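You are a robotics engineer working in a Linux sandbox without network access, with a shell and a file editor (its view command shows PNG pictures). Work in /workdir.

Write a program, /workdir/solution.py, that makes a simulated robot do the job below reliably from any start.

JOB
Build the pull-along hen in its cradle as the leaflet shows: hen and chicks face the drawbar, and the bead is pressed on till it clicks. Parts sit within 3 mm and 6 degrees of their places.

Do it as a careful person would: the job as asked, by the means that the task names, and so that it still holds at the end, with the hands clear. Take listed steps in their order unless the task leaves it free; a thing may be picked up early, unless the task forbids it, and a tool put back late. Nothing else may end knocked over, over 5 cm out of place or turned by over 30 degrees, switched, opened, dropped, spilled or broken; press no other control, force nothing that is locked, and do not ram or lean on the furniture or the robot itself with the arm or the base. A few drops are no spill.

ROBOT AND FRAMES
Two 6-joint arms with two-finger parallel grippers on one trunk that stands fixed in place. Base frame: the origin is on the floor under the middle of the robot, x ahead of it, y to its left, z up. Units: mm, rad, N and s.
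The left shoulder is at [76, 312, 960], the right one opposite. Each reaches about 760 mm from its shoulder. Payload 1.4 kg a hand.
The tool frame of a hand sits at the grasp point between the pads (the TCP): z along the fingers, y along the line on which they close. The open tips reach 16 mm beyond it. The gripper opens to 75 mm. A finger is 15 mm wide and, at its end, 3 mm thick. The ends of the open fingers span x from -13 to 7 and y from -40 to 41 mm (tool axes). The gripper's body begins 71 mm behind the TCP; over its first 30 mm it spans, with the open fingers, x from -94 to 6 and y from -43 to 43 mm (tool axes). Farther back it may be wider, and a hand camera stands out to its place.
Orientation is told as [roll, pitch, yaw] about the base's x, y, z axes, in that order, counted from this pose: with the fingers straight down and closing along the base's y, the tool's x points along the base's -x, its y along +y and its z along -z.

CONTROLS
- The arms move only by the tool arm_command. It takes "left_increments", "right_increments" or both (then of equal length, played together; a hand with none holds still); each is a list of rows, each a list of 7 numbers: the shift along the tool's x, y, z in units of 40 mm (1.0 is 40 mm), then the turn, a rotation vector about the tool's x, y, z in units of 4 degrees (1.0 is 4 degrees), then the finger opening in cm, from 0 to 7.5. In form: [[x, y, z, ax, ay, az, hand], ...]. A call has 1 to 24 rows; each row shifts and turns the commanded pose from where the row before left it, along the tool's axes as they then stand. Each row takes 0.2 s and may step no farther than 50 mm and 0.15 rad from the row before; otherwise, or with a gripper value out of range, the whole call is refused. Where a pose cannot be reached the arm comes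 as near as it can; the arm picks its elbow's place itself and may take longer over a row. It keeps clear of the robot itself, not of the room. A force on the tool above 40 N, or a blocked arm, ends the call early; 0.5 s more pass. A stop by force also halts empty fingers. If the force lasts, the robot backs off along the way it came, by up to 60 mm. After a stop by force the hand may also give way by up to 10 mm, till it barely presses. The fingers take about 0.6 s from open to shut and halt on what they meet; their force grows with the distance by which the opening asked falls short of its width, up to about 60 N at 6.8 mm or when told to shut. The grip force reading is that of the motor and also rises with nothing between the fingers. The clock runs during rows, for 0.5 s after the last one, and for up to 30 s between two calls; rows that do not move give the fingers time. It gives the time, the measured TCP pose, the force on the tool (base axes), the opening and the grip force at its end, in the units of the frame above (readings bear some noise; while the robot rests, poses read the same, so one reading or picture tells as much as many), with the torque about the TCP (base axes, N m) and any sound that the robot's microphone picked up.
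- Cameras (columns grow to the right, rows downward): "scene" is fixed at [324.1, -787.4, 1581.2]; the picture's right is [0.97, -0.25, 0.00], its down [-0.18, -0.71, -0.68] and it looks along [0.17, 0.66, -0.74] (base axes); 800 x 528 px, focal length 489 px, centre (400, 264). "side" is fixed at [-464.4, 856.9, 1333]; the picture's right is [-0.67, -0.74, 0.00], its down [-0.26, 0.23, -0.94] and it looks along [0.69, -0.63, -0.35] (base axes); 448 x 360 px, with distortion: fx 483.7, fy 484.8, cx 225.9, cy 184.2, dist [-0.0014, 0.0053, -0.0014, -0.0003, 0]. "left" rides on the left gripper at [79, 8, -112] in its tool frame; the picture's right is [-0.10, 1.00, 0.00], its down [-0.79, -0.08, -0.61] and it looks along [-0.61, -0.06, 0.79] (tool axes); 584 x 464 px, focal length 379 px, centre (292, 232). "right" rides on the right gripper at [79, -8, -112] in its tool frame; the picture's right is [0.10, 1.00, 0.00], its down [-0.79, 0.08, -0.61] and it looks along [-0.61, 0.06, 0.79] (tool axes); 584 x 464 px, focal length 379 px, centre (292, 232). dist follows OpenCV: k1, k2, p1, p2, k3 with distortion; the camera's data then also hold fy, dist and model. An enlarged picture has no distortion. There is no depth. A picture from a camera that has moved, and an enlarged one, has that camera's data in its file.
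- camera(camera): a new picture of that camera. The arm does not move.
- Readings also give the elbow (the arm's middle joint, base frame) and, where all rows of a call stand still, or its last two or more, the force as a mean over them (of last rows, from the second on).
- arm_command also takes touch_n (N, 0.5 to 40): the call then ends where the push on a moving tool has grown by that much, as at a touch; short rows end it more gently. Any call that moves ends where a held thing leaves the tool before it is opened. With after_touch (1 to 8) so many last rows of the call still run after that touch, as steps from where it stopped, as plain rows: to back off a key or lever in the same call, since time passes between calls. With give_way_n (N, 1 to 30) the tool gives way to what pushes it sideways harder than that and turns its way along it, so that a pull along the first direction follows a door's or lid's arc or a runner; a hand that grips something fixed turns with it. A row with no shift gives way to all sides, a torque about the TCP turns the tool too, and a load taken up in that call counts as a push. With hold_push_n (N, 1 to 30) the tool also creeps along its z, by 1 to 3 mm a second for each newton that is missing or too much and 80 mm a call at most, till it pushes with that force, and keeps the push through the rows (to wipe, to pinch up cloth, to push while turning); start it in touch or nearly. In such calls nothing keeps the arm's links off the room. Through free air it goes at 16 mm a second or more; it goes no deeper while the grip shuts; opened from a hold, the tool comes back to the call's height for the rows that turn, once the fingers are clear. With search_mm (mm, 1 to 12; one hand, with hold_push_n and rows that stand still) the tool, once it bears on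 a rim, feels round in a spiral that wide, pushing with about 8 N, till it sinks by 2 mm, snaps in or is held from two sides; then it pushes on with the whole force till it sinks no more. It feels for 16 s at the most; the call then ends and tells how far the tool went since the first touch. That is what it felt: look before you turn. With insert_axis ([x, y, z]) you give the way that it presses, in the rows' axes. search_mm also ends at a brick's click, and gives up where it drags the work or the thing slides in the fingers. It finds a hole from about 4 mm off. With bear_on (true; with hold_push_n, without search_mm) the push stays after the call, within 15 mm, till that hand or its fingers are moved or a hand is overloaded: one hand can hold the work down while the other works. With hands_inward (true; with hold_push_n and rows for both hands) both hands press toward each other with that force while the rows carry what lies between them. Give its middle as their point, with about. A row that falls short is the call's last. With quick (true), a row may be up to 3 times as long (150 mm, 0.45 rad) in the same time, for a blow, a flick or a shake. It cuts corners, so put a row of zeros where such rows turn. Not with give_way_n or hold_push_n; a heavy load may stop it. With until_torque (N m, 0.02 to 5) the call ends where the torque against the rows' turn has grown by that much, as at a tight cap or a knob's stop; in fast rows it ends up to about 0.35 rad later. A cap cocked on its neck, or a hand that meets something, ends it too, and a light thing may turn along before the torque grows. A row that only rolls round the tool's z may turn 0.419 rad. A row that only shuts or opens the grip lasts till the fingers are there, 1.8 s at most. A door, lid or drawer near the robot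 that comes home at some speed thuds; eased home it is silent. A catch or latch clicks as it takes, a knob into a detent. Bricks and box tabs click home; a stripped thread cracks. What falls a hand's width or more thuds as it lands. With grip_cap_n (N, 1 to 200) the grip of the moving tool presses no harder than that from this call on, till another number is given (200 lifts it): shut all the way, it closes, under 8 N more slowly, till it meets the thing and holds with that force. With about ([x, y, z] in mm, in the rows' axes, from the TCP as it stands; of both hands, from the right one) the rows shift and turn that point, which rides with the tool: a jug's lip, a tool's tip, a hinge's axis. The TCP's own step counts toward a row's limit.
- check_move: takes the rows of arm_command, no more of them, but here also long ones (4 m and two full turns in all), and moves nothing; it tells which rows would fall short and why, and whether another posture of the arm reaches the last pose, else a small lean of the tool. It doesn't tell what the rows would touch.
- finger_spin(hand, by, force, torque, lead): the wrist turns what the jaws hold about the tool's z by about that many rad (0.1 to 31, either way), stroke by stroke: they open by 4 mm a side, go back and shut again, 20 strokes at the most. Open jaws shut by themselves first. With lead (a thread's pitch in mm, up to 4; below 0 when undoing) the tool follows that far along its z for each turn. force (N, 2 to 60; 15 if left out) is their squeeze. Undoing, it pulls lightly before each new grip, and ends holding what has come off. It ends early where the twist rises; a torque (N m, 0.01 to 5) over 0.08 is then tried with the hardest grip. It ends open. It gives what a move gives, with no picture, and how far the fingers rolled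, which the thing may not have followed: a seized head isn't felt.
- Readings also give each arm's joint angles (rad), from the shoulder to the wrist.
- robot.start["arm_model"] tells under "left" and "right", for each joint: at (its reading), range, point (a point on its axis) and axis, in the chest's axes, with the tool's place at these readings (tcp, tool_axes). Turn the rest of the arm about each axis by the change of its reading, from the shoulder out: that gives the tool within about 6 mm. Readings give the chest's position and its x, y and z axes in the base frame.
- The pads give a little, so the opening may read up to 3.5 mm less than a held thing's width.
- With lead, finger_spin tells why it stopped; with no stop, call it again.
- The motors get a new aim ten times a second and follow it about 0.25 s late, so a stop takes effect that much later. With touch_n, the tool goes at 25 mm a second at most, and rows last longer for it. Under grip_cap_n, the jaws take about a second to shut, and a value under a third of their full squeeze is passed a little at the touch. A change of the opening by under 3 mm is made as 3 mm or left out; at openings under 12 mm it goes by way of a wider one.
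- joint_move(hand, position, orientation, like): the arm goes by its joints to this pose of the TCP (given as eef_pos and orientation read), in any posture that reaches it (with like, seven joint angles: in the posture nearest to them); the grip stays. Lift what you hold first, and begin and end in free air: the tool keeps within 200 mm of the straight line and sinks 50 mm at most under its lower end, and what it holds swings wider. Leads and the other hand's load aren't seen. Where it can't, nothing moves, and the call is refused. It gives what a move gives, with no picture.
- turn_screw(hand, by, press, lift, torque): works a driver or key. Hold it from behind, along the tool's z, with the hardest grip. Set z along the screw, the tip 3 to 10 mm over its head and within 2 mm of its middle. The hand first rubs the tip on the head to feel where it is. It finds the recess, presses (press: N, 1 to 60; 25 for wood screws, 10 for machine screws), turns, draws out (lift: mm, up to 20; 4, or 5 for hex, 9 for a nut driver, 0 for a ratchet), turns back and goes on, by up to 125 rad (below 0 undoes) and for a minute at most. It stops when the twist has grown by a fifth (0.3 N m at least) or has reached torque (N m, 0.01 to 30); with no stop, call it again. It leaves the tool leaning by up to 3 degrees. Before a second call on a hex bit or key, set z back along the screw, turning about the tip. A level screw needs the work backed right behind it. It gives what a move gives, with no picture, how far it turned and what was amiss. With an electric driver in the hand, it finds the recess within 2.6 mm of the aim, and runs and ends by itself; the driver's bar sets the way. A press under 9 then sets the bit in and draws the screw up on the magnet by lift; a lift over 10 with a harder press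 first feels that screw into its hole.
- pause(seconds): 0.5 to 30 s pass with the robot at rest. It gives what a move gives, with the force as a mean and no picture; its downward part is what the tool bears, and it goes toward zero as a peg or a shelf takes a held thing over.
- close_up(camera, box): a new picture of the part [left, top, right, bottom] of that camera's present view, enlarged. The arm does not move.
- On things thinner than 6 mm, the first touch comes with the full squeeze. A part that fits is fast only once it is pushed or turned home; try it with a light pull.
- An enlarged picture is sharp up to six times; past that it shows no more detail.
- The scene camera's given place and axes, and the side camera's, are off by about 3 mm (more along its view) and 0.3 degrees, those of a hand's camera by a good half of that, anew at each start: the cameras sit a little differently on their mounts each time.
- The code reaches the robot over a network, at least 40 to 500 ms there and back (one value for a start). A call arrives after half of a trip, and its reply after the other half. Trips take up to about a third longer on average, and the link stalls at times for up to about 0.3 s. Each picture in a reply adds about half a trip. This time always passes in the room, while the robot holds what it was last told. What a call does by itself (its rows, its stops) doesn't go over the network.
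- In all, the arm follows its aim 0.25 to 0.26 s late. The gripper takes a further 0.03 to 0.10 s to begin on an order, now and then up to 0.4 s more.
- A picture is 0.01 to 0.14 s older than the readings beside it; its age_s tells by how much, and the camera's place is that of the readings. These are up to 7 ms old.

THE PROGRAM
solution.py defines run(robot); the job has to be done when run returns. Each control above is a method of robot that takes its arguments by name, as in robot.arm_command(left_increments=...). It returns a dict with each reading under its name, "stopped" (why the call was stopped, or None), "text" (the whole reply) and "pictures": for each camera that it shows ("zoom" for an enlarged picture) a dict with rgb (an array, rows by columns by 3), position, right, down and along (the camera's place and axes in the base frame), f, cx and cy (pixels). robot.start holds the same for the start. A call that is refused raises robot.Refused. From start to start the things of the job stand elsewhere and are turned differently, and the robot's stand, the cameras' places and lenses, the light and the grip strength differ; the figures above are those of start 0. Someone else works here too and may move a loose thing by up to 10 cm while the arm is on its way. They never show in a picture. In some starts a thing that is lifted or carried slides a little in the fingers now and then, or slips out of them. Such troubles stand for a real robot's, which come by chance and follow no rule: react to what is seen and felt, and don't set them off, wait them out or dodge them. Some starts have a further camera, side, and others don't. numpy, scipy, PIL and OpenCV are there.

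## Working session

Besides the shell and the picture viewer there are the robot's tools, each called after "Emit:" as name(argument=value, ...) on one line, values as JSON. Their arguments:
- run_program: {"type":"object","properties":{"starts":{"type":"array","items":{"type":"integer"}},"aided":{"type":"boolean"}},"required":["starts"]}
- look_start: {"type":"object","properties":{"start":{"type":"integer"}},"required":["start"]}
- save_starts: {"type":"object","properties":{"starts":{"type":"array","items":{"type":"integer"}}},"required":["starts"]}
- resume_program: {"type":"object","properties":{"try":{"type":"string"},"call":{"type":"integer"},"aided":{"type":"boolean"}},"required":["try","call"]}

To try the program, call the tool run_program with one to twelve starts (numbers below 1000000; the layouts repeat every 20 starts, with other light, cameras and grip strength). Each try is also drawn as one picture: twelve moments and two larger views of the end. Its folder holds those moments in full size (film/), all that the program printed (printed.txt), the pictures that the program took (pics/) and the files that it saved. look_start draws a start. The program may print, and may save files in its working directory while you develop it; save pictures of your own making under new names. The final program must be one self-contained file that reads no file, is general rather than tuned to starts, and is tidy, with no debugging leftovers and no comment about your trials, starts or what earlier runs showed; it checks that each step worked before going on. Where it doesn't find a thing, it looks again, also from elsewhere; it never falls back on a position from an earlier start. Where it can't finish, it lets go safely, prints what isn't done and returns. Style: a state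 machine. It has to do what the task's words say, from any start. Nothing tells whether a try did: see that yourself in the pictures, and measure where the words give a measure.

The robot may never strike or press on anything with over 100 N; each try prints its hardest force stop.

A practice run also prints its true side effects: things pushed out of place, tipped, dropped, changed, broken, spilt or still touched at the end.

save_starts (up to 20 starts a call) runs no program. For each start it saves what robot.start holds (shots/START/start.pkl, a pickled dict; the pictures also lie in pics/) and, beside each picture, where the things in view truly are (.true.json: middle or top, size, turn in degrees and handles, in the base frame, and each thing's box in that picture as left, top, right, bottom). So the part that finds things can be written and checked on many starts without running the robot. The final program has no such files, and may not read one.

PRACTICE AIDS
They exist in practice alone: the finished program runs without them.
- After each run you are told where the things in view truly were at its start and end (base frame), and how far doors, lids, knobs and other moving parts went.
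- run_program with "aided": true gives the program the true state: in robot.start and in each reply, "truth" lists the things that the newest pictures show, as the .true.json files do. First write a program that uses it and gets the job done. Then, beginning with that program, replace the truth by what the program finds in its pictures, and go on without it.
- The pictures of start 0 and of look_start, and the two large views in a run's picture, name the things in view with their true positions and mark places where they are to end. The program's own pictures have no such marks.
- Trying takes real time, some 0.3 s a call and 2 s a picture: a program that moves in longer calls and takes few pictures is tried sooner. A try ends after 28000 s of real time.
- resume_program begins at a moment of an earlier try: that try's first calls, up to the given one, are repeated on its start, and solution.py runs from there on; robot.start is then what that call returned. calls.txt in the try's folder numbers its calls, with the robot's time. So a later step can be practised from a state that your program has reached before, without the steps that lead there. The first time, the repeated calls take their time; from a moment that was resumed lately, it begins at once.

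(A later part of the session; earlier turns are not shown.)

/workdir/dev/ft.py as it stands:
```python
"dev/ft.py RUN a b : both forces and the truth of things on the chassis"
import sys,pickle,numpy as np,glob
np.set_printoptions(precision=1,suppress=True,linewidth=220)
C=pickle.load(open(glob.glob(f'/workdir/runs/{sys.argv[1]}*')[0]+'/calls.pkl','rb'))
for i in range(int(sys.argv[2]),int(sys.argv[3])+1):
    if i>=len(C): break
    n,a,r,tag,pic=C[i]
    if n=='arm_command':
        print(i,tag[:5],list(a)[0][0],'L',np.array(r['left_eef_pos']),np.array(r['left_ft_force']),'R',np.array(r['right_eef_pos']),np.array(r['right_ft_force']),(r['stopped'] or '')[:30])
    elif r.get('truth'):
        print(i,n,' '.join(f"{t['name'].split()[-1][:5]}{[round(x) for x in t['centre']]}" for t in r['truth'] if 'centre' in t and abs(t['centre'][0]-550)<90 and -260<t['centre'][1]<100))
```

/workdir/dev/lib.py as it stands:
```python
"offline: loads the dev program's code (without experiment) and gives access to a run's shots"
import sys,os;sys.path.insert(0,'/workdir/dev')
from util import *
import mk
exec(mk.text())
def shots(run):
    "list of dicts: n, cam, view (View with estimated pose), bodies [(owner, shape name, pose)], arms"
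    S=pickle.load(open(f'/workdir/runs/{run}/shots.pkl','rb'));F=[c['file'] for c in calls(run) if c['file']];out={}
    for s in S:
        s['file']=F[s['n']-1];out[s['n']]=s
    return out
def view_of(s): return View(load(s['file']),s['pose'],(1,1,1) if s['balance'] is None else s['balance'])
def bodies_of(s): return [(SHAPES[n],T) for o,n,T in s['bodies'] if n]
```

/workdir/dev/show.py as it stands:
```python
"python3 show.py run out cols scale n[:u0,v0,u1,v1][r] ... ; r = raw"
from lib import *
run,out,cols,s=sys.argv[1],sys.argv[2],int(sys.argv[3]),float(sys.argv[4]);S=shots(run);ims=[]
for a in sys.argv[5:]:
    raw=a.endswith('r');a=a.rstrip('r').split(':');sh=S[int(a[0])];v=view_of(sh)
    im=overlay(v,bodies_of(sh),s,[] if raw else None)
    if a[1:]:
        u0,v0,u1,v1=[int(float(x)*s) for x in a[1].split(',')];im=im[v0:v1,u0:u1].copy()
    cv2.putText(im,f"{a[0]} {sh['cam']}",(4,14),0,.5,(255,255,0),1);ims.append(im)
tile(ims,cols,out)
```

View /tmp/a.png

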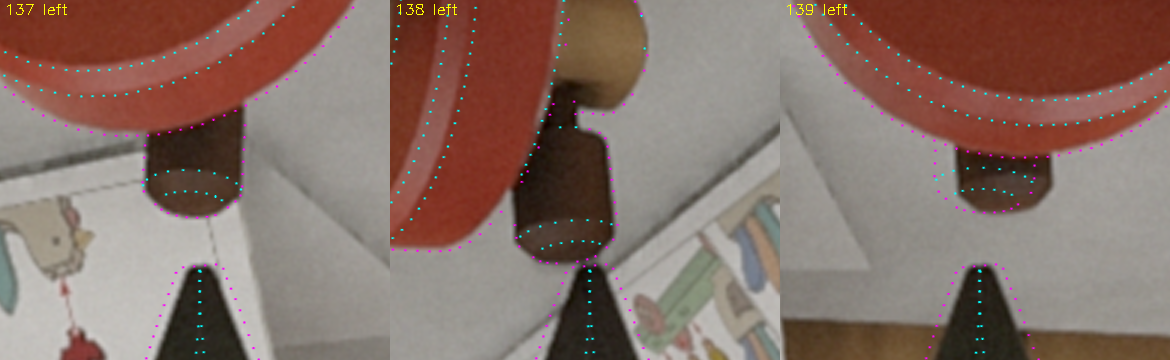

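```bash
cd /workdir; dev/v 053_start34 135 175 'wheel|chassis' | cut -c1-170 | tail -48; echo ......; dev/v 053_start34 280 345 | cut -c1-150
```

```text
 advance F 0 -> [-40. -0.6 -0.9 0.1 -0.2 -0.1] read [-1.8 4.4 2.1]
 #58 left chassis exp 60 cnt 55 sup 1.00 sure 1.00 det 0.72 d [0 -0.7 -0.2 0 0 -0.3] sd [0.9 0.2 0.2] 
 #59 right chassis exp 166 cnt 164 sup 0.99 sure 0.99 det 0.98 d [0.1 0.1 0.1 0 0 0] sd [0 0.2 0.2] 
 #58 left wheel exp 185 cnt 184 sup 1.00 sure 1.00 det 0.98 d [0 0 0 -0.4 -0.1 0] sd [0.2 0 0] 
 #59 right wheel exp 78 cnt 78 sup 0.99 sure 0.99 det 0.93 d [0.9 0.2 0.2 0 0.1 -0.1] sd [0.1 0.2 0.3] 
 watch [-38.5 -0.3 -0.4 -0.2 -0.2 0] hold [-0.6 -2.4 -1.4 -1.0 0.4 -0.9] ch [-0.1 0.3 0]
= push 150 p59
 advance F 1.5 -> [-33.3 0.9 0.6 0 -0.1 0] read [-3.3 1.6 0.9]
 advance F 1.5 -> [-27.5 1.4 0 0 0 0.4] read [-1. -0.2 1.3]
 advance F 1.5 -> [-21.5 1.5 -0.1 0.1 -0.2 0.1] read [-4.9 2. 2.1]
 advance F 1.5 -> [-15.8 1.2 0 0 0 0.1] read [-2.4 0.1 1.2]
 advance F 1.5 -> [-10.6 1.5 -0.5 0 -0.2 0.2] read [-3. 2.6 1.1]
 advance F 1.5 -> [-5.2 1.6 -0.3 0 -0.1 0.3] read [-3.6 2.4 2.5]
 advance F 1.5 -> [0.2 1.6 0 -0.1 -0.1 0.3] read [-3.9 3.3 2.1]
 #60 left chassis exp 50 cnt 47 sup 0.98 sure 0.98 det 0.77 d [0.2 0.9 0.2 0 0 0] sd [1.0 0.2 0.3] 
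 #61 right chassis exp 128 cnt 130 sup 0.98 sure 0.98 det 0.95 d [0.2 0.3 0 0.1 0 0] sd [0 0.1 0.2] 
 #60 left wheel exp 154 cnt 153 sup 0.99 sure 0.99 det 0.92 d [-0.1 0 0 -0.1 0 0] sd [0.3 0 0] 
 #61 right wheel exp 70 cnt 71 sup 1.00 sure 1.00 det 0.93 d [0.4 0 0 0 0 0] sd [0 0.2 0.3] 
 watch [0.1 0.6 -0.1 -0.3 0 0.2] hold [-0.6 -2.4 -1.4 -1.2 0.5 -0.9] ch [0.2 0.7 0]
= release 159 p61
= check 161 p61
 #62 left chassis exp 285 cnt 92 sup 0.98 sure 0.98 det 0.82 d [-0.1 -1.1 1.2 -0.1 -0.1 -0.1] sd [0.6 0.1 0.1] 
 #63 right chassis exp 307 cnt 187 sup 0.98 sure 0.98 det 0.95 d [0.3 0.2 0.3 0.1 0 0] sd [0 0.1 0.1] 
 #62 left wheel exp 192 cnt 196 sup 1.00 sure 1.00 det 1.00 d [-2.3 0.1 -0.6 -1.4 0.2 -0.4] sd [0.2 0 0] 
 #63 right wheel exp 97 cnt 95 sup 1.00 sure 1.00 det 0.99 d [0.1 0 0 -0.1 0 0] sd [0 0.2 0.3] 
 judge rear left wheel left right AMISS [-1.7 0.1 -0.5 -1.5 0.2 -0.4]
 #64 scene chassis exp 353 cnt 187 sup 0.96 sure 0.96 det 0.92 d [0.1 0 0.1 0 0 -0.1] sd [0.1 0.3 0.5] 
 #65 side chassis exp 177 cnt 103 sup 1.00 sure 1.00 det 0.84 d [0 1.3 -0.3 -0.1 -0.1 0] sd [0.6 1.3 0.7] 
 #64 scene wheel exp 55 cnt 53 sup 1.00 sure 1.00 det 0.91 d [-0.1 0 0.1 0 0 0] sd [0.2 0.4 0.5] 
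 #65 side wheel exp 57 cnt 59 sup 0.98 sure 0.98 det 0.91 d [-0.2 0 0 0 0 0] sd [0.6 1.3 0.8] 
 judge rear left wheel scene side AMISS [-1.8 0.1 -0.5 -1.5 0.2 -0.4]
CHECK: the rear left wheel does not sit well
= recover 165 p65
= choose 165 p65
 -> rear left wheel right cost 1.5 grip w 55.8 dir [0.7 0.3 -0.5]
= reach 165 p65
 #66 right chassis exp 240 cnt 133 sup 0.96 sure 0.96 det 0.87 d [-0.2 -0.2 -0.7 0 0 0] sd [0.3 0.1 0.1] 
 #66 right wheel exp 88 cnt 87 sup 1.00 sure 1.00 det 0.87 d [-0.1 0 -0.1 0 0 0] sd [0.3 0.1 0.1] 
= grasp 171 p66
 #67 right chassis exp 187 cnt 75 sup 0.83 sure 0.90 det 0.65 d [-0.2 0 -1.1 0 0.1 0] sd [0.6 0.3 0.1] 
 #67 right wheel exp 98 cnt 99 sup 1.00 sure 1.00 det 0.82 d [-0.2 0 -0.2 0 0 0] sd [0.4 0.1 0] 
 #68 right chassis exp 85 cnt 78 sup 0.89 sure 0.92 det 0.61 d [0.4 0.3 0.1 0 -0.2 -0.1] sd [0.7 0.3 0.1] 
 #69 scene chassis exp 259 cnt 123 sup 0.92 sure 0.92 det 0.71 d [0 -0.1 0.1 0 0 0] sd [0.2 0.3 0.5] 
 #68 right wheel exp 143 cnt 146 sup 1.00 sure 1.00 det 0.96 d [0.1 -0.7 0.9 -0.1 0 0.3] sd [0.3 0 0] 
 #69 scene wheel exp 48 cnt 34 sup 0.79 sure 0.79 det 0.87 d [0.6 0 0 0 -0.2 0] sd [0.2 0.4 0.5] 
 watch [-1.3 -0.1 -0.7 -1.8 0.1 -0.2] hold [0.4 -0.6 0.8 0 -0.1 0.2] ch [0.2 0.5 0]
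 advance F 1.5 -> [-0.4 0.5 0 -0.2 -0.3 -0.1] read [-1.7 0.6 2.4]
 in hand [1.1 0 0.4 0.1 0 0.2] gap 55.2 width 55.8
......
= push 285 p112
 advance F 1.5 -> [33.9 -0.4 -0.6 -0.3 0.6 0] read [8.3 -4.2 0.3]
 advance F 1.5 -> [27.8 -0.7 0 -0.1 0.4 -0.1] read [8. -4.6 -0.5]
 advance F 1.5 -> [22.2 -0.8 -0.2 -0.1 0.3 -0.2] read [-1.9 1.4 -0.6]
 advance F 1.5 -> [16.9 -0.9 0.4 0 0.3 0] read [7.1 -3.6 0.2]
 advance F 1.5 -> [11.2 -0.8 0.3 -0.3 0 -0.1] read [6.8 -4.9 0.1]
 advance F 1.5 -> [5.0 -1. 0.1 -0.4 0.4 -0.1] read [6. -4.3 -0.2]
 advance F 1.5 -> [-0.9 -0.7 0.1 -0.1 0.5 -0.1] read [1.2 0.1 -0.1]
 watch [9.4 -0.5 -0.7 0.4 0.6 -0.2] hold [9.8 0.4 -1.2 0.3 0.3 0.1] ch [-0.2 0.2 0]
= release 295 p115
= check 297 p115
 judge front right wheel left right AMISS [3.1 -0.1 -0.5 -0.9 0 -0.1]
 judge front right wheel scene AMISS [10.5 0.4 -1.2 -1.3 -0.1 0.2]
CHECK: the front right wheel does not sit well
= recover 300 p118
= choose 300 p118
 -> front right wheel left cost 15.7 grip w 55.8 dir [0.6 -0.1 -0.7]
= reach 300 p118
= grasp 304 p119
 watch [10.0 -1.2 -1.3 -2.3 1.8 0] hold [-0.2 -0.7 0.7 -0.4 1.6 0] ch [-0.5 0 0]
 advance F 1.5 -> [8.5 -1.0 -0.1 -0.6 0.6 -0.3] read [5. -3.9 -0.1]
 in hand [0.5 0.8 0.4 -0.1 -1.6 0.4] gap 54.7 width 55.8
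= push 315 p123
 advance F 1.5 -> [6.0 -1.9 1.3 -0.5 -0.3 -0.1] read [9.4 -3.5 -2.6]
 advance F 1.5 -> [5.5 -2.6 2.6 -0.7 -0.9 -0.1] read [9.9 -4.2 -3.2]
 advance F 3 -> [4.6 -3.0 2.6 -0.7 -0.8 0] read [1.5 3. -2.5]
 advance F 5 -> [4.9 -3.2 3.5 -0.9 -1.1 0] read [10.5 -2.6 -1.5]
 advance F 8 -> [3.8 -2.7 1.9 -0.8 -0.7 -0.1] read [4.7 0.8 -0.2]
 advance F 12 -> [4.4 -3.3 3.1 -1.0 -0.9 -0.1] read [14.3 -1.5 -2.1]
= release 321 p123
= check 324 p123
 judge front right wheel left right AMISS [-1.2 -0.6 -2.1 0.7 -0.9 2.0]
 judge front right wheel scene AMISS [6.6 0.7 -2.0 1.0 -0.2 0.3]
CHECK: the front right wheel does not sit well
= recover 327 p126
= choose 327 p126
 -> front right wheel left cost 19.9 grip w 55.8 dir [0.6 0 -0.7]
= reach 327 p126
= grasp 331 p127
 watch [8.2 -1.3 -1.8 -0.4 1.6 0.3] hold [0 -0.7 0.9 -0.3 1.7 0] ch [-1.4 -0.2 0]
 advance F 1.5 -> [7.9 -1.2 -0.8 -0.7 0.3 -0.1] read [7.1 -5.3 0.7]
 in hand [0.9 0.6 0.5 -0.2 -1.7 0.2] gap 53.3 width 55.8
= push 341 p130
 advance F 1.5 -> [6.8 -2.2 0.8 -0.8 -0.8 0.1] read [8. -3.7 -0.3]
 advance F 3 -> [5.9 -2.7 1.2 -0.8 -0.6 0] read [1.8 1.7 -1.5]
 advance F 5 -> [5.6 -3.1 2.3 -1.1 -1.0 0] read [11.3 -3.6 -1.9]
 advance F 8 -> [4.3 -3.0 1.1 -0.9 -0.5 -0.1] read [9.3 1. 0.4]
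 advance F 8 -> [4.5 -3.1 1.7 -1.0 -0.7 -0.1] read [11.1 0 -1.5]
 advance F 12 -> [4.2 -3.6 1.7 -1.1 -0.7 0] read [7.6 3.3 -0.6]
```

```bash
cd /workdir; dev/v 053_start34 425 499 'pin' | cut -c1-150;  python3 dev/ft.py 053_start34 428 447 | sed 's/  */ /g' | cut -c1-170; python3 dev/ft.py 053_start34 483 499 | sed 's/  */ /g' | cut -c1-170
```

```text
= enter 426 p158
 advance F 2.0 -> [-0.1 0.1 15.8 0 0.1 0.1] read [-5. -1.2 5.]
 #160 scene pin exp 16 cnt 6 sup 0.38 sure 0.38 det 0.23 d [0 0 0 0 0 0] sd [0.6 1.2 1.5] 
 #160 scene pin exp 16 cnt 19 sup 0.79 sure 0.79 det 0.59 d [6. -0.3 -0.3 -0.7 0.1 -0.1] sd [0.8 1.8 2.2] 
 #160 scene pin exp 16 cnt 19 sup 0.79 sure 0.79 det 0.59 d [6. -0.3 -0.3 -0.7 0.1 -0.1] sd [0.8 1.8 2.2] 
 watch [5.4 -0.9 16.4 -0.6 0.2 0] hold [4.3 -0.3 -1.2 -0.8 2.7 0] ch [0.4 0 0]
= line_up 434 p160
LINE_UP: the right arm was stopped: stopped in row 2 (left hand): the force on the tool passed its limit at 40 N (the readings are from after the stop
= recover 437 p160
= route 439 p160
 -> rear right linchpin right cost 10.1 put rear left linchpin PERCH [0 0 0 0 0 12.]
= approach 439 p160
 #161 right pin exp 41 cnt 41 sup 0.98 sure 0.98 det 0.87 d [-1.4 0.2 0 0.2 1.1 0.1] sd [0.9 0.2 0.1] 
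 #162 left pin exp 52 cnt 16 sup 0.31 sure 0.31 det 0.37 d [-0.8 0 -0.1 0 0.2 0] sd [0.3 0.5 0.3] 
 #161 right pin exp 41 cnt 35 sup 1.00 sure 1.00 det 0.87 d [-4.6 -0.6 0.2 0.5 -0.4 0.2] sd [0.9 0.2 0.2] 
 #162 left pin exp 47 cnt 43 sup 0.98 sure 0.98 det 0.90 d [-0.8 -0.5 0.7 -0.1 0 0] sd [0.1 0.5 0.2] 
 #162 left pin exp 54 cnt 42 sup 0.98 sure 0.98 det 0.90 d [-5.3 -0.9 1.1 0 -0.2 0.2] sd [0.3 1.0 0.5] 
 #161 right pin exp 38 cnt 38 sup 1.00 sure 1.00 det 0.88 d [0 0.1 -0.7 0.5 -0.2 -0.4] sd [0.4 0.1 0.1] 
 watch [-5.4 -14.4 15.3 -2.1 3.3 -3.1] hold [-5.2 -0.8 0.4 0.5 -0.4 0.1] ch [0.5 -0.2 0]
= route 444 p162
 -> rear right linchpin right cost 11.8 put rear right linchpin [0 0 8. 0 0 -12.]
= approach 444 p162
 #163 right pin exp 32 cnt 32 sup 1.00 sure 1.00 det 0.92 d [0.4 0 0 0 -0.4 0] sd [0.6 0.1 0.1] 
 #164 left pin exp 46 cnt 45 sup 0.98 sure 0.98 det 0.93 d [-0.2 0 0 0 0.2 0] sd [0.1 0.6 0.1] 
 watch [-5.9 -0.5 46.9 0.2 -0.5 0.1] hold [0.1 0 0 0 -0.2 0] ch [0.5 -0.2 0]
= line_up 451 p164
 #165 right pin exp 23 cnt 24 sup 1.00 sure 1.00 det 1.00 d [0 0 0 0 0.1 0] sd [0.7 0.1 0.1] 
 #166 left pin exp 45 cnt 45 sup 1.00 sure 1.00 det 0.98 d [0 0 0 -0.1 0 0] sd [0.1 0.5 0.1] 
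 watch [0.7 0.4 26.3 0.1 -0.1 0] hold [0 0 -0.1 0 -0.2 0] ch [0.2 -0.2 0]
 bear left 26.0 miss [-1.7 0.2 -0.8] z 795.6 dir [0.1 -0.1 -0.9]
 #167 right pin exp 22 cnt 22 sup 0.96 sure 0.96 det 0.94 d [0 0 0 0 0 0] sd [0.7 0.1 0.1] 
 #168 scene pin exp 28 cnt 18 sup 0.64 sure 0.64 det 0.42 d [-0.5 0.2 -0.1 0 0.4 0] sd [0.5 1.0 1.4] 
 #169 side pin exp 15 cnt 15 sup 1.00 sure 1.00 det 1.00 d [-0.1 0.2 -0.1 0 0 0] sd [0.7 1.1 0.7] 
 watch [0.3 0.4 26.3 0.2 0.3 0] hold [-0.5 0 -0.1 0.1 0.2 0] ch [0.1 -0.1 0]
= enter 462 p169
 advance F 2.0 -> [-0.4 0.3 16.2 0 -0.1 0] read [-1.7 -0.1 4.6]
 #171 scene pin exp 16 cnt 8 sup 0.50 sure 0.50 det 0.37 d [0 0 0 0 0 0] sd [0.5 0.8 1.1] 
 #171 scene pin exp 16 cnt 17 sup 0.81 sure 0.81 det 0.70 d [4.7 -0.4 -2.1 -0.5 -0.7 0] sd [0.7 1.5 1.6] 
 #171 scene pin exp 16 cnt 17 sup 0.81 sure 0.81 det 0.70 d [4.7 -0.4 -2.1 -0.5 -0.7 0] sd [0.7 1.5 1.6] 
 watch [-0.7 0.9 15.1 -0.4 0.1 0.4] hold [3.9 -0.3 -2.4 -0.4 -0.3 0] ch [6.1 0.2 -0.2]
= push 466 p171
 advance F 1.5 -> [2.1 0.1 12.6 0 -0.2 -0.1] read [-6.8 -0.4 5.4]
 advance F 1.5 -> [2.8 0 10.9 0.1 -0.5 -0.1] read [-1.2 0.7 6.]
 advance F 1.5 -> [3.7 0 10.8 0.1 -0.8 -0.2] read [-2.5 0.3 8.5]
 advance F 3 -> [4.4 0.2 10.7 0.1 -1.0 -0.1] read [-3.6 -1.7 7.4]
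 advance F 5 -> [5.1 0.7 10.9 0.3 -1.3 -0.1] read [2.9 0.6 6.1]
 advance F 8 -> [5.0 0.2 10.2 0 -1.2 0] read [-0.5 -0.7 8.7]
 advance F 12 -> [4.1 0.6 8.8 0.4 -1.0 -0.1] read [2.6 0.5 10.8]
 #173 scene pin exp 16 cnt 13 sup 0.72 sure 0.72 det 0.58 d [1.3 0.4 -0.1 0 0.3 0] sd [0.7 1.4 1.6] 
 watch [4.1 0.4 8.4 0.4 -0.8 0.1] hold [4.2 -0.3 -2.4 -0.4 0 -0.1] ch [1.2 0.3 0]
= release 475 p173
= check 478 p173
= tamp 478 p173
 bear right 5.0 miss [3.3 1.2 1.9] z 818.0 dir [0.2 0.1 -0.9]
 bear right 8.0 miss [2.7 0.7 1.4] z 817.6 dir [0.2 0.1 -0.9]
 bear right 12.0 miss [2.7 0.1 1.6] z 817.8 dir [0.2 0.1 -0.9]
 bear right 17.0 miss [1.4 -1.7 -1.0] z 815.0 dir [0.2 0.1 -0.9]
 bear right 22.0 miss [0.9 -1.6 0.6] z 814.7 dir [0.2 0.1 -0.9]
 bear right 27.0 miss [0.3 -2.6 -3.3] z 810.4 dir [0.2 0.1 -0.9]
 bear right 32.0 miss [1.0 -3.6 -0.6] z 808.8 dir [0.2 0.1 -0.9]
= check 494 p174
 #175 right pin exp 27 cnt 23 sup 0.74 sure 0.74 det 0.77 d [0.7 -0.3 5.7 0.8 1.3 0] sd [0.4 0.5 1.7] 
 #175 right pin exp 27 cnt 26 sup 1.00 sure 1.00 det 1.00 d [-0.6 0.2 6. 5.8 5.5 -0.6] sd [0.6 1.0 2.1] 
 judge rear right linchpin left right AMISS [-0.6 0.1 5.5 5.8 5.4 -0.5]
 #176 scene pin exp 26 cnt 26 sup 1.00 sure 1.00 det 1.00 d [0.4 0.4 0.6 0 -0.2 0.4] sd [0.4 0.7 1.0] 
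 #177 side pin exp 29 cnt 29 sup 1.00 sure 1.00 det 0.79 d [-0.4 1.2 -0.2 0.2 0.1 -0.1] sd [0.8 1.1 0.7] 
 judge rear right linchpin scene side AMISS [-0.9 1. 6.2 6.4 5.6 -0.3]
CHECK: the rear right linchpin does not sit well
= recover 499 p177
Not done: rear right linchpin, rear left linchpin, front right linchpin, front left linchpin, drawbar, bead, hen, right wing, left wing, blue feather,

428 enter r L [522.3 21.2 810.1] [ 2.4 -1. 25.7] R [ 606. -205.3 835.1] [-0.7 -0.4 -0.3] 
429 enter r L [522.3 21.2 810.1] [ 2.5 -1.1 25.7] R [ 605.5 -207. 834.3] [-2.9 -0.7 0.1] 
430 enter r L [522.3 21.2 810.1] [ 1.6 -2.3 24.7] R [ 604.8 -207. 825.2] [-5. -1.2 5. ] 
431 close_up wheel[509, -208, 785] wheel[592, -208, 785] wheel[592, 8, 785] wheel[509, 8, 785] linch[612, -209, 808]
432 close_up wheel[509, -208, 785] wheel[592, -208, 785] wheel[592, 8, 785] wheel[509, 8, 785] linch[612, -209, 808]
433 enter r L [522.2 21.2 810.1] [ 2.1 -0.6 25.3] R [ 605.3 -207.4 827.4] [-2.8 -0.9 -2.4] 
434 enter r L [520.9 22. 810.1] [ 0.9 -1.8 25.3] R [ 604.1 -206.3 834.9] [ 1.3 0.5 -5.4] 
435 line_ r L [520.7 22.5 809.5] [-2.4 0.8 25.5] R [ 601.6 -205.8 837.3] [ 7.5 1.7 -4.4] 
436 line_ r L [520.5 22.5 809.5] [-1.1 -0.4 25.2] R [ 601.7 -206.7 837.8] [ 0.6 -0.4 -3.8] 
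437 line_ r L [531.1 18.5 818. ] [ 2.7 -0.6 4.7] R [ 600.6 -206.4 836.8] [-0.4 -0.4 -0.6] stopped in row 2 (left hand): 
438 recov l L [568. 6.5 867.6] [-1.6 0.8 -2.2] R [ 600.6 -206.4 836.8] [0. 0. 0.] 
439 recov l L [577.7 4.2 914.3] [-2.2 0.8 -1.7] R [ 600.6 -206.4 836.8] [ 0.4 -0.1 0.2] 
440 appro r L [577.7 4.2 914.3] [-1.2 2.3 -2. ] R [ 476.8 -220.7 839.6] [0.3 0.2 1.3] 
441 appro l L [577.5 4.8 916. ] [-2.3 1.4 -1.5] R [ 476.8 -220.7 839.5] [ 1. -0.3 2.5] 
442 appro l L [ 489.3 -106.8 894.6] [ 1.9 -2.2 -2.9] R [ 476.8 -220.7 839.5] [-0.3 0.2 1.4] 
443 close_up wheel[508, -208, 785] wheel[590, -208, 785] wheel[592, 8, 785] wheel[510, 9, 785] linch[483, -221, 821]
444 close_up wheel[508, -208, 785] wheel[590, -208, 785] wheel[592, 8, 785] wheel[510, 9, 785] linch[483, -221, 821]
445 appro l L [357.9 443.3 961.2] [-2.5 -0.9 -1.6] R [ 476.8 -220.6 839.5] [ 0.5 -0.2 2.8] 
446 appro l L [259.9 466.9 996.7] [2.3 2.1 0.4] R [ 476.8 -220.7 839.5] [ 0. -0.1 2. ] 
447 appro r L [259.9 466.9 996.7] [2.9 1.5 0.6] R [ 598.2 -208.3 856.5] [-3.5 0.1 1. ] 
483 tamp r L [521.6 19.8 810.6] [ 1.8 -0.6 24.1] R [ 612.4 -204.6 836.3] [ 7.8 0.6 -0.1] 
484 tamp r L [521.6 19.8 810.6] [ 0.6 0.2 24.6] R [ 611.5 -203.3 836.2] [-8.2 0.4 0.4] 
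485 tamp r L [521.7 19.7 810.6] [ 1.4 0.5 24.5] R [ 614.1 -203.4 833.9] [1.3 1.1 4.9] 
486 tamp r L [521.7 19.7 810.6] [ 0.3 0.2 23.7] R [ 613.7 -204.1 832.1] [-5.7 -0.1 6.6] 
487 tamp r L [521.7 19.7 810.5] [ 0.9 -0.8 24.8] R [ 612.6 -204.9 830.5] [-5.3 0.6 10.9] 
488 tamp r L [521.7 19.7 810.5] [ 0.9 0.4 23.3] R [ 612. -205.8 829.3] [-2.9 -0.5 12.5] 
489 tamp r L [521.8 19.7 810.5] [ 0.6 -0.9 24.2] R [ 609.7 -207.6 824.7] [ 1. -0.8 17.8] 
490 tamp r L [521.8 19.6 810.4] [ 1.8 -1.3 22.6] R [ 608.3 -207.8 822.6] [ 2.5 0.4 23.8] 
491 tamp r L [521.9 19.6 810.4] [ 0.8 -0.8 23.9] R [ 606.8 -209.4 816.5] [ 2.8 1.1 25. ] 
492 tamp r L [522.1 19.5 810.8] [ 0.6 0.3 25.4] R [ 606.4 -210.2 813.1] [ 3.4 0.5 34. ] 
493 tamp r L [521.4 19.9 810.5] [ 0.3 0.1 24.1] R [ 614.6 -205.9 831. ] [-7.8 0.1 0.9] 
494 tamp r L [521.4 19.9 810.5] [-0.2 0. 24.5] R [ 613.1 -205.2 859.5] [-2.9 -0.5 -1.1] 
495 close_up wheel[509, -208, 785] wheel[591, -208, 785] wheel[592, 8, 785] wheel[509, 8, 785] linch[613, -209, 798]
496 close_up wheel[509, -208, 785] wheel[591, -208, 785] wheel[592, 8, 785] wheel[509, 8, 785] linch[613, -209, 798]
497 close_up wheel[509, -208, 785] wheel[591, -208, 785] wheel[592, 8, 785] wheel[509, 8, 785] linch[613, -209, 798]
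498 check l L [528.5 17. 822.1] [ 0.2 -1. -1.3] R [ 613.1 -205.2 859.5] [-3.3 -1. -0.8] 
499 check l L [530. 19. 856.3] [-7. 2.7 -0.7] R [ 613.1 -205.2 859.5] [-3.6 0.6 -1.3] 
```

```bash
cd /workdir; dev/v 053_start34 274 300 'wheel|chassis' | grep -v advance | cut -c1-150 | tail -32; cd dev; python3 show.py 053_start34 /tmp/a.png 4 0.7 113 114 115 116 159 160 170 171
```

```text
 #115 scene wheel exp 44 cnt 18 sup 0.43 sure 0.32 det 0.21 d [0.3 0 0 0 -0.1 0] sd [0.6 1.8 2.0] 
 #113 left wheel exp 56 cnt 33 sup 0.87 sure 0.99 det 0.86 d [-0.5 0 0 0.1 0.5 0] sd [0.8 0.1 0.1] 
 #115 scene wheel exp 44 cnt 18 sup 0.42 sure 0.33 det 0.20 d [-0.3 0 0 0 0.2 0.1] sd [0.6 1.7 2.0] 
 #115 scene wheel exp 43 cnt 53 sup 0.84 sure 0.84 det 0.74 d [10.3 -0.2 0.2 0.3 0.5 0] sd [0.6 1.8 2.2] 
 #113 left wheel exp 57 cnt 45 sup 0.85 sure 0.85 det 0.65 d [-0.5 0.4 -1.2 -0.1 0 0] sd [0.5 0.1 0.1] 
 #115 scene wheel exp 43 cnt 53 sup 0.84 sure 0.84 det 0.74 d [10.3 -0.2 0.2 0.3 0.5 0] sd [0.6 1.8 2.2] 
 #113 left wheel exp 57 cnt 45 sup 0.85 sure 0.85 det 0.65 d [-0.5 0.4 -1.2 -0.1 0 0] sd [0.5 0.1 0.1] 
 #114 right wheel exp 18 cnt 3 sup 0.16 sure 0.07 det 0.19 d [0 0 0 0 0 0] sd [0.3 0.5 0.3] 
 watch [9.4 -0.5 -0.7 0.4 0.6 -0.2] hold [9.8 0.4 -1.2 0.3 0.3 0.1] ch [-0.2 0.2 0]
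= release 295 p115
= check 297 p115
 #116 left chassis exp 353 cnt 259 sup 0.99 sure 0.99 det 0.90 d [-2.3 -1.5 1.5 -0.1 -0.4 0.1] sd [0.3 0 0.1] 
 #117 right chassis exp 204 cnt 168 sup 0.99 sure 0.99 det 0.92 d [-0.1 -0.3 0.7 -0.2 -0.3 -0.2] sd [0.2 0.4 0.2] 
 #116 left wheel exp 56 cnt 51 sup 0.98 sure 0.98 det 0.47 d [-15.6 0 -0.7 -0.5 -1.2 -0.3] sd [1.2 0.1 0.3] 
 #117 right wheel exp 25 cnt 3 sup 0.15 sure 0.07 det 0.23 d [-2.7 0.3 0.5 -0.2 0.3 -1.1] sd [0.4 0.5 0.3] 
 #116 left wheel exp 56 cnt 53 sup 1.00 sure 1.00 det 0.45 d [-14.4 -0.1 -0.9 0 -3.4 0.1] sd [1.3 0.1 0.3] 
 #117 right wheel exp 26 cnt 4 sup 0.16 sure 0.13 det 0.23 d [-1.1 0.1 0.3 -0.1 0.1 -0.3] sd [0.5 0.5 0.4] 
 #117 right wheel exp 25 cnt 23 sup 0.92 sure 0.92 det 0.77 d [-5.2 1.3 -0.9 -1.2 -0.3 0] sd [1.6 2.4 0.7] 
 #116 left wheel exp 52 cnt 48 sup 0.96 sure 0.96 det 0.90 d [-1.2 -1.4 0.2 0.1 0.4 -0.1] sd [0.4 0 0.1] 
 judge front right wheel left right AMISS [3.1 -0.1 -0.5 -0.9 0 -0.1]
 #118 scene chassis exp 161 cnt 56 sup 0.70 sure 0.70 det 0.27 d [-0.1 0.1 0 0 0 0] sd [0.6 1.7 1.9] 
 #118 scene chassis exp 161 cnt 84 sup 0.85 sure 0.85 det 0.72 d [7.1 0.6 -1.9 0.2 -0.4 0.1] sd [0.5 1.7 1.8] 
 #118 scene wheel exp 80 cnt 32 sup 0.39 sure 0.39 det 0.18 d [0 0 0.1 0 0 0] sd [0.6 1.7 1.8] 
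 #118 scene wheel exp 80 cnt 78 sup 0.97 sure 0.97 det 0.96 d [7.6 0 0 -0.4 -0.2 0.3] sd [0.8 2.4 2.7] 
 judge front right wheel scene AMISS [10.5 0.4 -1.2 -1.3 -0.1 0.2]
CHECK: the front right wheel does not sit well
= recover 300 p118
= choose 300 p118
 -> front right wheel left cost 15.7 grip w 55.8 dir [0.6 -0.1 -0.7]
= reach 300 p118
 #119 left chassis exp 189 cnt 158 sup 0.94 sure 0.97 det 0.91 d [0.1 0 0.4 0 0 0] sd [0.3 0 0.2] 
 #119 left wheel exp 28 cnt 21 sup 0.75 sure 0.90 det 0.50 d [-0.4 0.6 -1.2 0 0 0] sd [0.4 0.3 0.2] 
```

View /tmp/a.png

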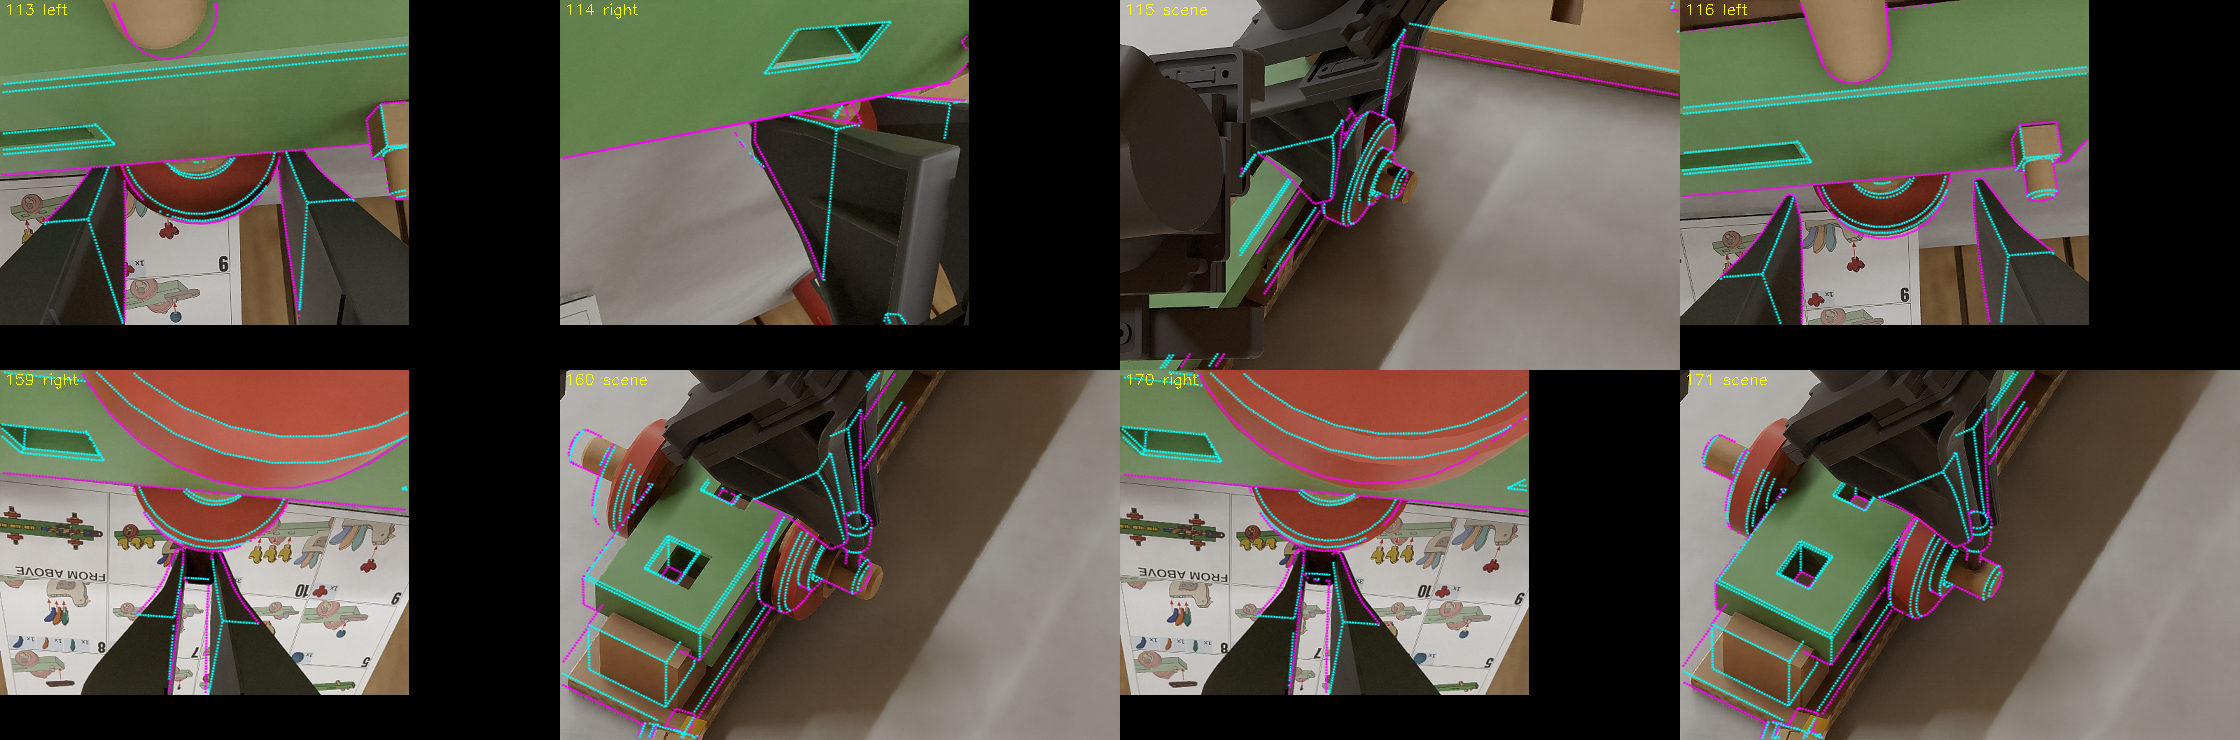

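```bash
cd /workdir; sed -n '/^class Cell/,$p' src/h_cell.py; sed -n 1,20p src/h_cell.py
```

```text
class Cell:
    """The robot, the things on the table, and what is known of them."""

    def __init__(self, robot):
        self.robot, self.belief = robot, Belief()
        self.arms = {side: Arm(robot, self.belief, side) for side in ("left", "right")}
        self.arms["left"].other, self.arms["right"].other = self.arms["right"], self.arms["left"]
        self.cameras = {name: Camera(self.belief, name, picture, self.arms.get(name))
                        for name, picture in robot.start["pictures"].items()}
        self.things, self.chassis = [], None

    def add(self, kind, parent, base, sigma):
        self.things.append(Thing(self.belief, kind, parent, base, sigma))
        return self.things[-1]

    def riding_on(self, node):
        """A thing and all that it carries."""
        return [node] + [t for child in self.things if child.parent is node for t in self.riding_on(child)]

    def obstacles(self, without=(), extra=()):
        return Obstacles([(t.shape, t.pose) for t in self.things if t.known and t not in without] + [*extra])

    def bodies(self, camera=None):
        """Everything that a camera can see, by its owner."""
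        owned = [(thing, thing.shape, thing.pose) for thing in self.things if thing.known]
        for arm in self.arms.values():
            owned += [(arm, shape, pose) for shape, pose in arm_bodies(arm)
                      if shape is not SHAPES["lens"] or camera is None or camera.parent is not arm]
        return [owner for owner, _, _ in owned], [(shape, pose) for _, shape, pose in owned]

    def snap(self, name, target=None, window=WINDOW):
        """A new picture; enlarged to so many mm around a point, if one is given."""
        camera = self.cameras[name]
        if target is None:
            return camera, camera.view(self.robot.camera(camera=name)["pictures"][name])
        lens, point = camera.lens, place(inv(camera.pose), target)
        size = np.array([lens.width, lens.height])
        half = size / 2 * np.clip(2 * window * lens.f / max(point[2], 1) / lens.height, 1 / 6, 1)
        middle = np.clip(lens.pixels(point), half, size - half)
        box = [int(round(v)) for v in (*(middle - half), *(middle + half))]
        return camera, camera.view(self.robot.close_up(camera=name, box=box)["pictures"]["zoom"])

    def fit(self, shot, node, slack=STILL, blind=False):
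        """Looks for a node, with what it carries, near where it should be; if blind, within slack only."""
        camera, view = shot
        view.pose = camera.pose
        owners, bodies = self.bodies(camera)
        group = self.riding_on(node) if isinstance(node, Thing) else [node]
        movers, leaders = ([i for i, owner in enumerate(owners) if owner in some] for some in (group, [node]))
        doubt = np.diag(slack ** 2) + (0 if blind else 1.5 * doubt_between(node, camera, node.pose))
        return Fit(view, bodies, movers, node.pose, doubt, None if blind else leaders)

    def learn(self, shot, node):
        """The farther a fit departs from what is known, the more of the outline must bear it out."""
        fit = self.fit(shot, node)
        if fit.support < np.interp(apart(fit.start, fit.pose)[0], (2, 4.5), (0, 0.75)):
            fit.sureness = min(fit.sureness, SURE)
        if fit.expected >= FEWEST_EDGES and fit.sureness > SURE:
            self.belief.learn(relative_rows(node, shot[0], fit.start), fit.information, fit.pull, PICTURE_FLOOR)
        return fit

    def measure(self, shots, node):
        """Fits a node in pictures of the same moment, and learns from them.

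        It counts as having moved only if that fits them clearly better.
        Tells whether it was found, or None if the pictures leave that open.
        """
        belief, base = self.belief, getattr(node, "base", None)
        before, outcomes = (belief.x, belief.P), []
        for first in [None, *range(len(shots))]:
            belief.x, belief.P, node.base = before[0].copy(), before[1].copy(), base
            if first is not None:
                node.loosen(node.wander)
            fits = [self.learn(shot, node) for shot in shots[first:] + shots[:first or 0]]
            fits = [fit for fit in fits if fit.expected >= FEWEST_EDGES]
            merit = np.mean([min(fit.support, fit.sureness) for fit in fits] or [0])
            best = max([fit.sureness for fit in fits] or [PLAIN])
            found = None if SURE < best <= PLAIN else bool(best > PLAIN)
            outcomes.append((merit - 0.17 * (first is not None), found, belief.x, belief.P, node.base))
            if first is None and (merit > PLAIN or not fits or not isinstance(node, Thing)):
                break
        if max(outcome[0] for outcome in outcomes) < 0.5:
            outcomes = outcomes[:1]
        _, found, belief.x, belief.P, node.base = max(outcomes, key=lambda outcome: outcome[0])
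        return found

    def distrust(self):
        """Opens what has been learnt of the arms and the cameras to doubt again."""
        for node in (*self.arms.values(), *self.cameras.values()):
            self.belief.fade(node.index, 1, 0.4 * self.belief.first_doubt[node.index])

    def look(self, names, nodes, *zoom):
        shots = [self.snap(name, *zoom) for name in names if not zoom or self.cameras[name].covers(zoom[0])]
        return [self.measure(shots, node) for node in nodes]


def lineage(thing):
    """A thing and those it rides on, from the bottom up."""
    return (lineage(thing.parent) if isinstance(thing.parent, Thing) else []) + [thing]


def stack(thing):
    """The same without the cradle, which stays where it is."""
    return [member for member in lineage(thing) if member.kind != "cradle"]


# ---------------------------------------------------------------- the cell

TABLE, WINDOW = 740.0, 65.0
TABLE_GREY = np.array([165.0, 161.0, 156.0])
FEWEST_EDGES, SURE, PLAIN = 15, 0.55, 0.72
PICTURE_FLOOR = spread(0.12, 0.05)
STILL, SHIFTED = spread(0.3, 0.2), spread(3, 6)
FIXTURES = ("cradle", "chassis", "tray1", "tray2")


def on_table(mm, degrees):
    """The spread of something that can only slide and turn on its base."""
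    return spread([mm, mm, 0.03 * min(mm, 10)], [0.02, 0.02, degrees])


PINCH_POINT = frame([0, 0, 8])
SLID = spread([4, 0.6, 4], [3, 10, 3])
```

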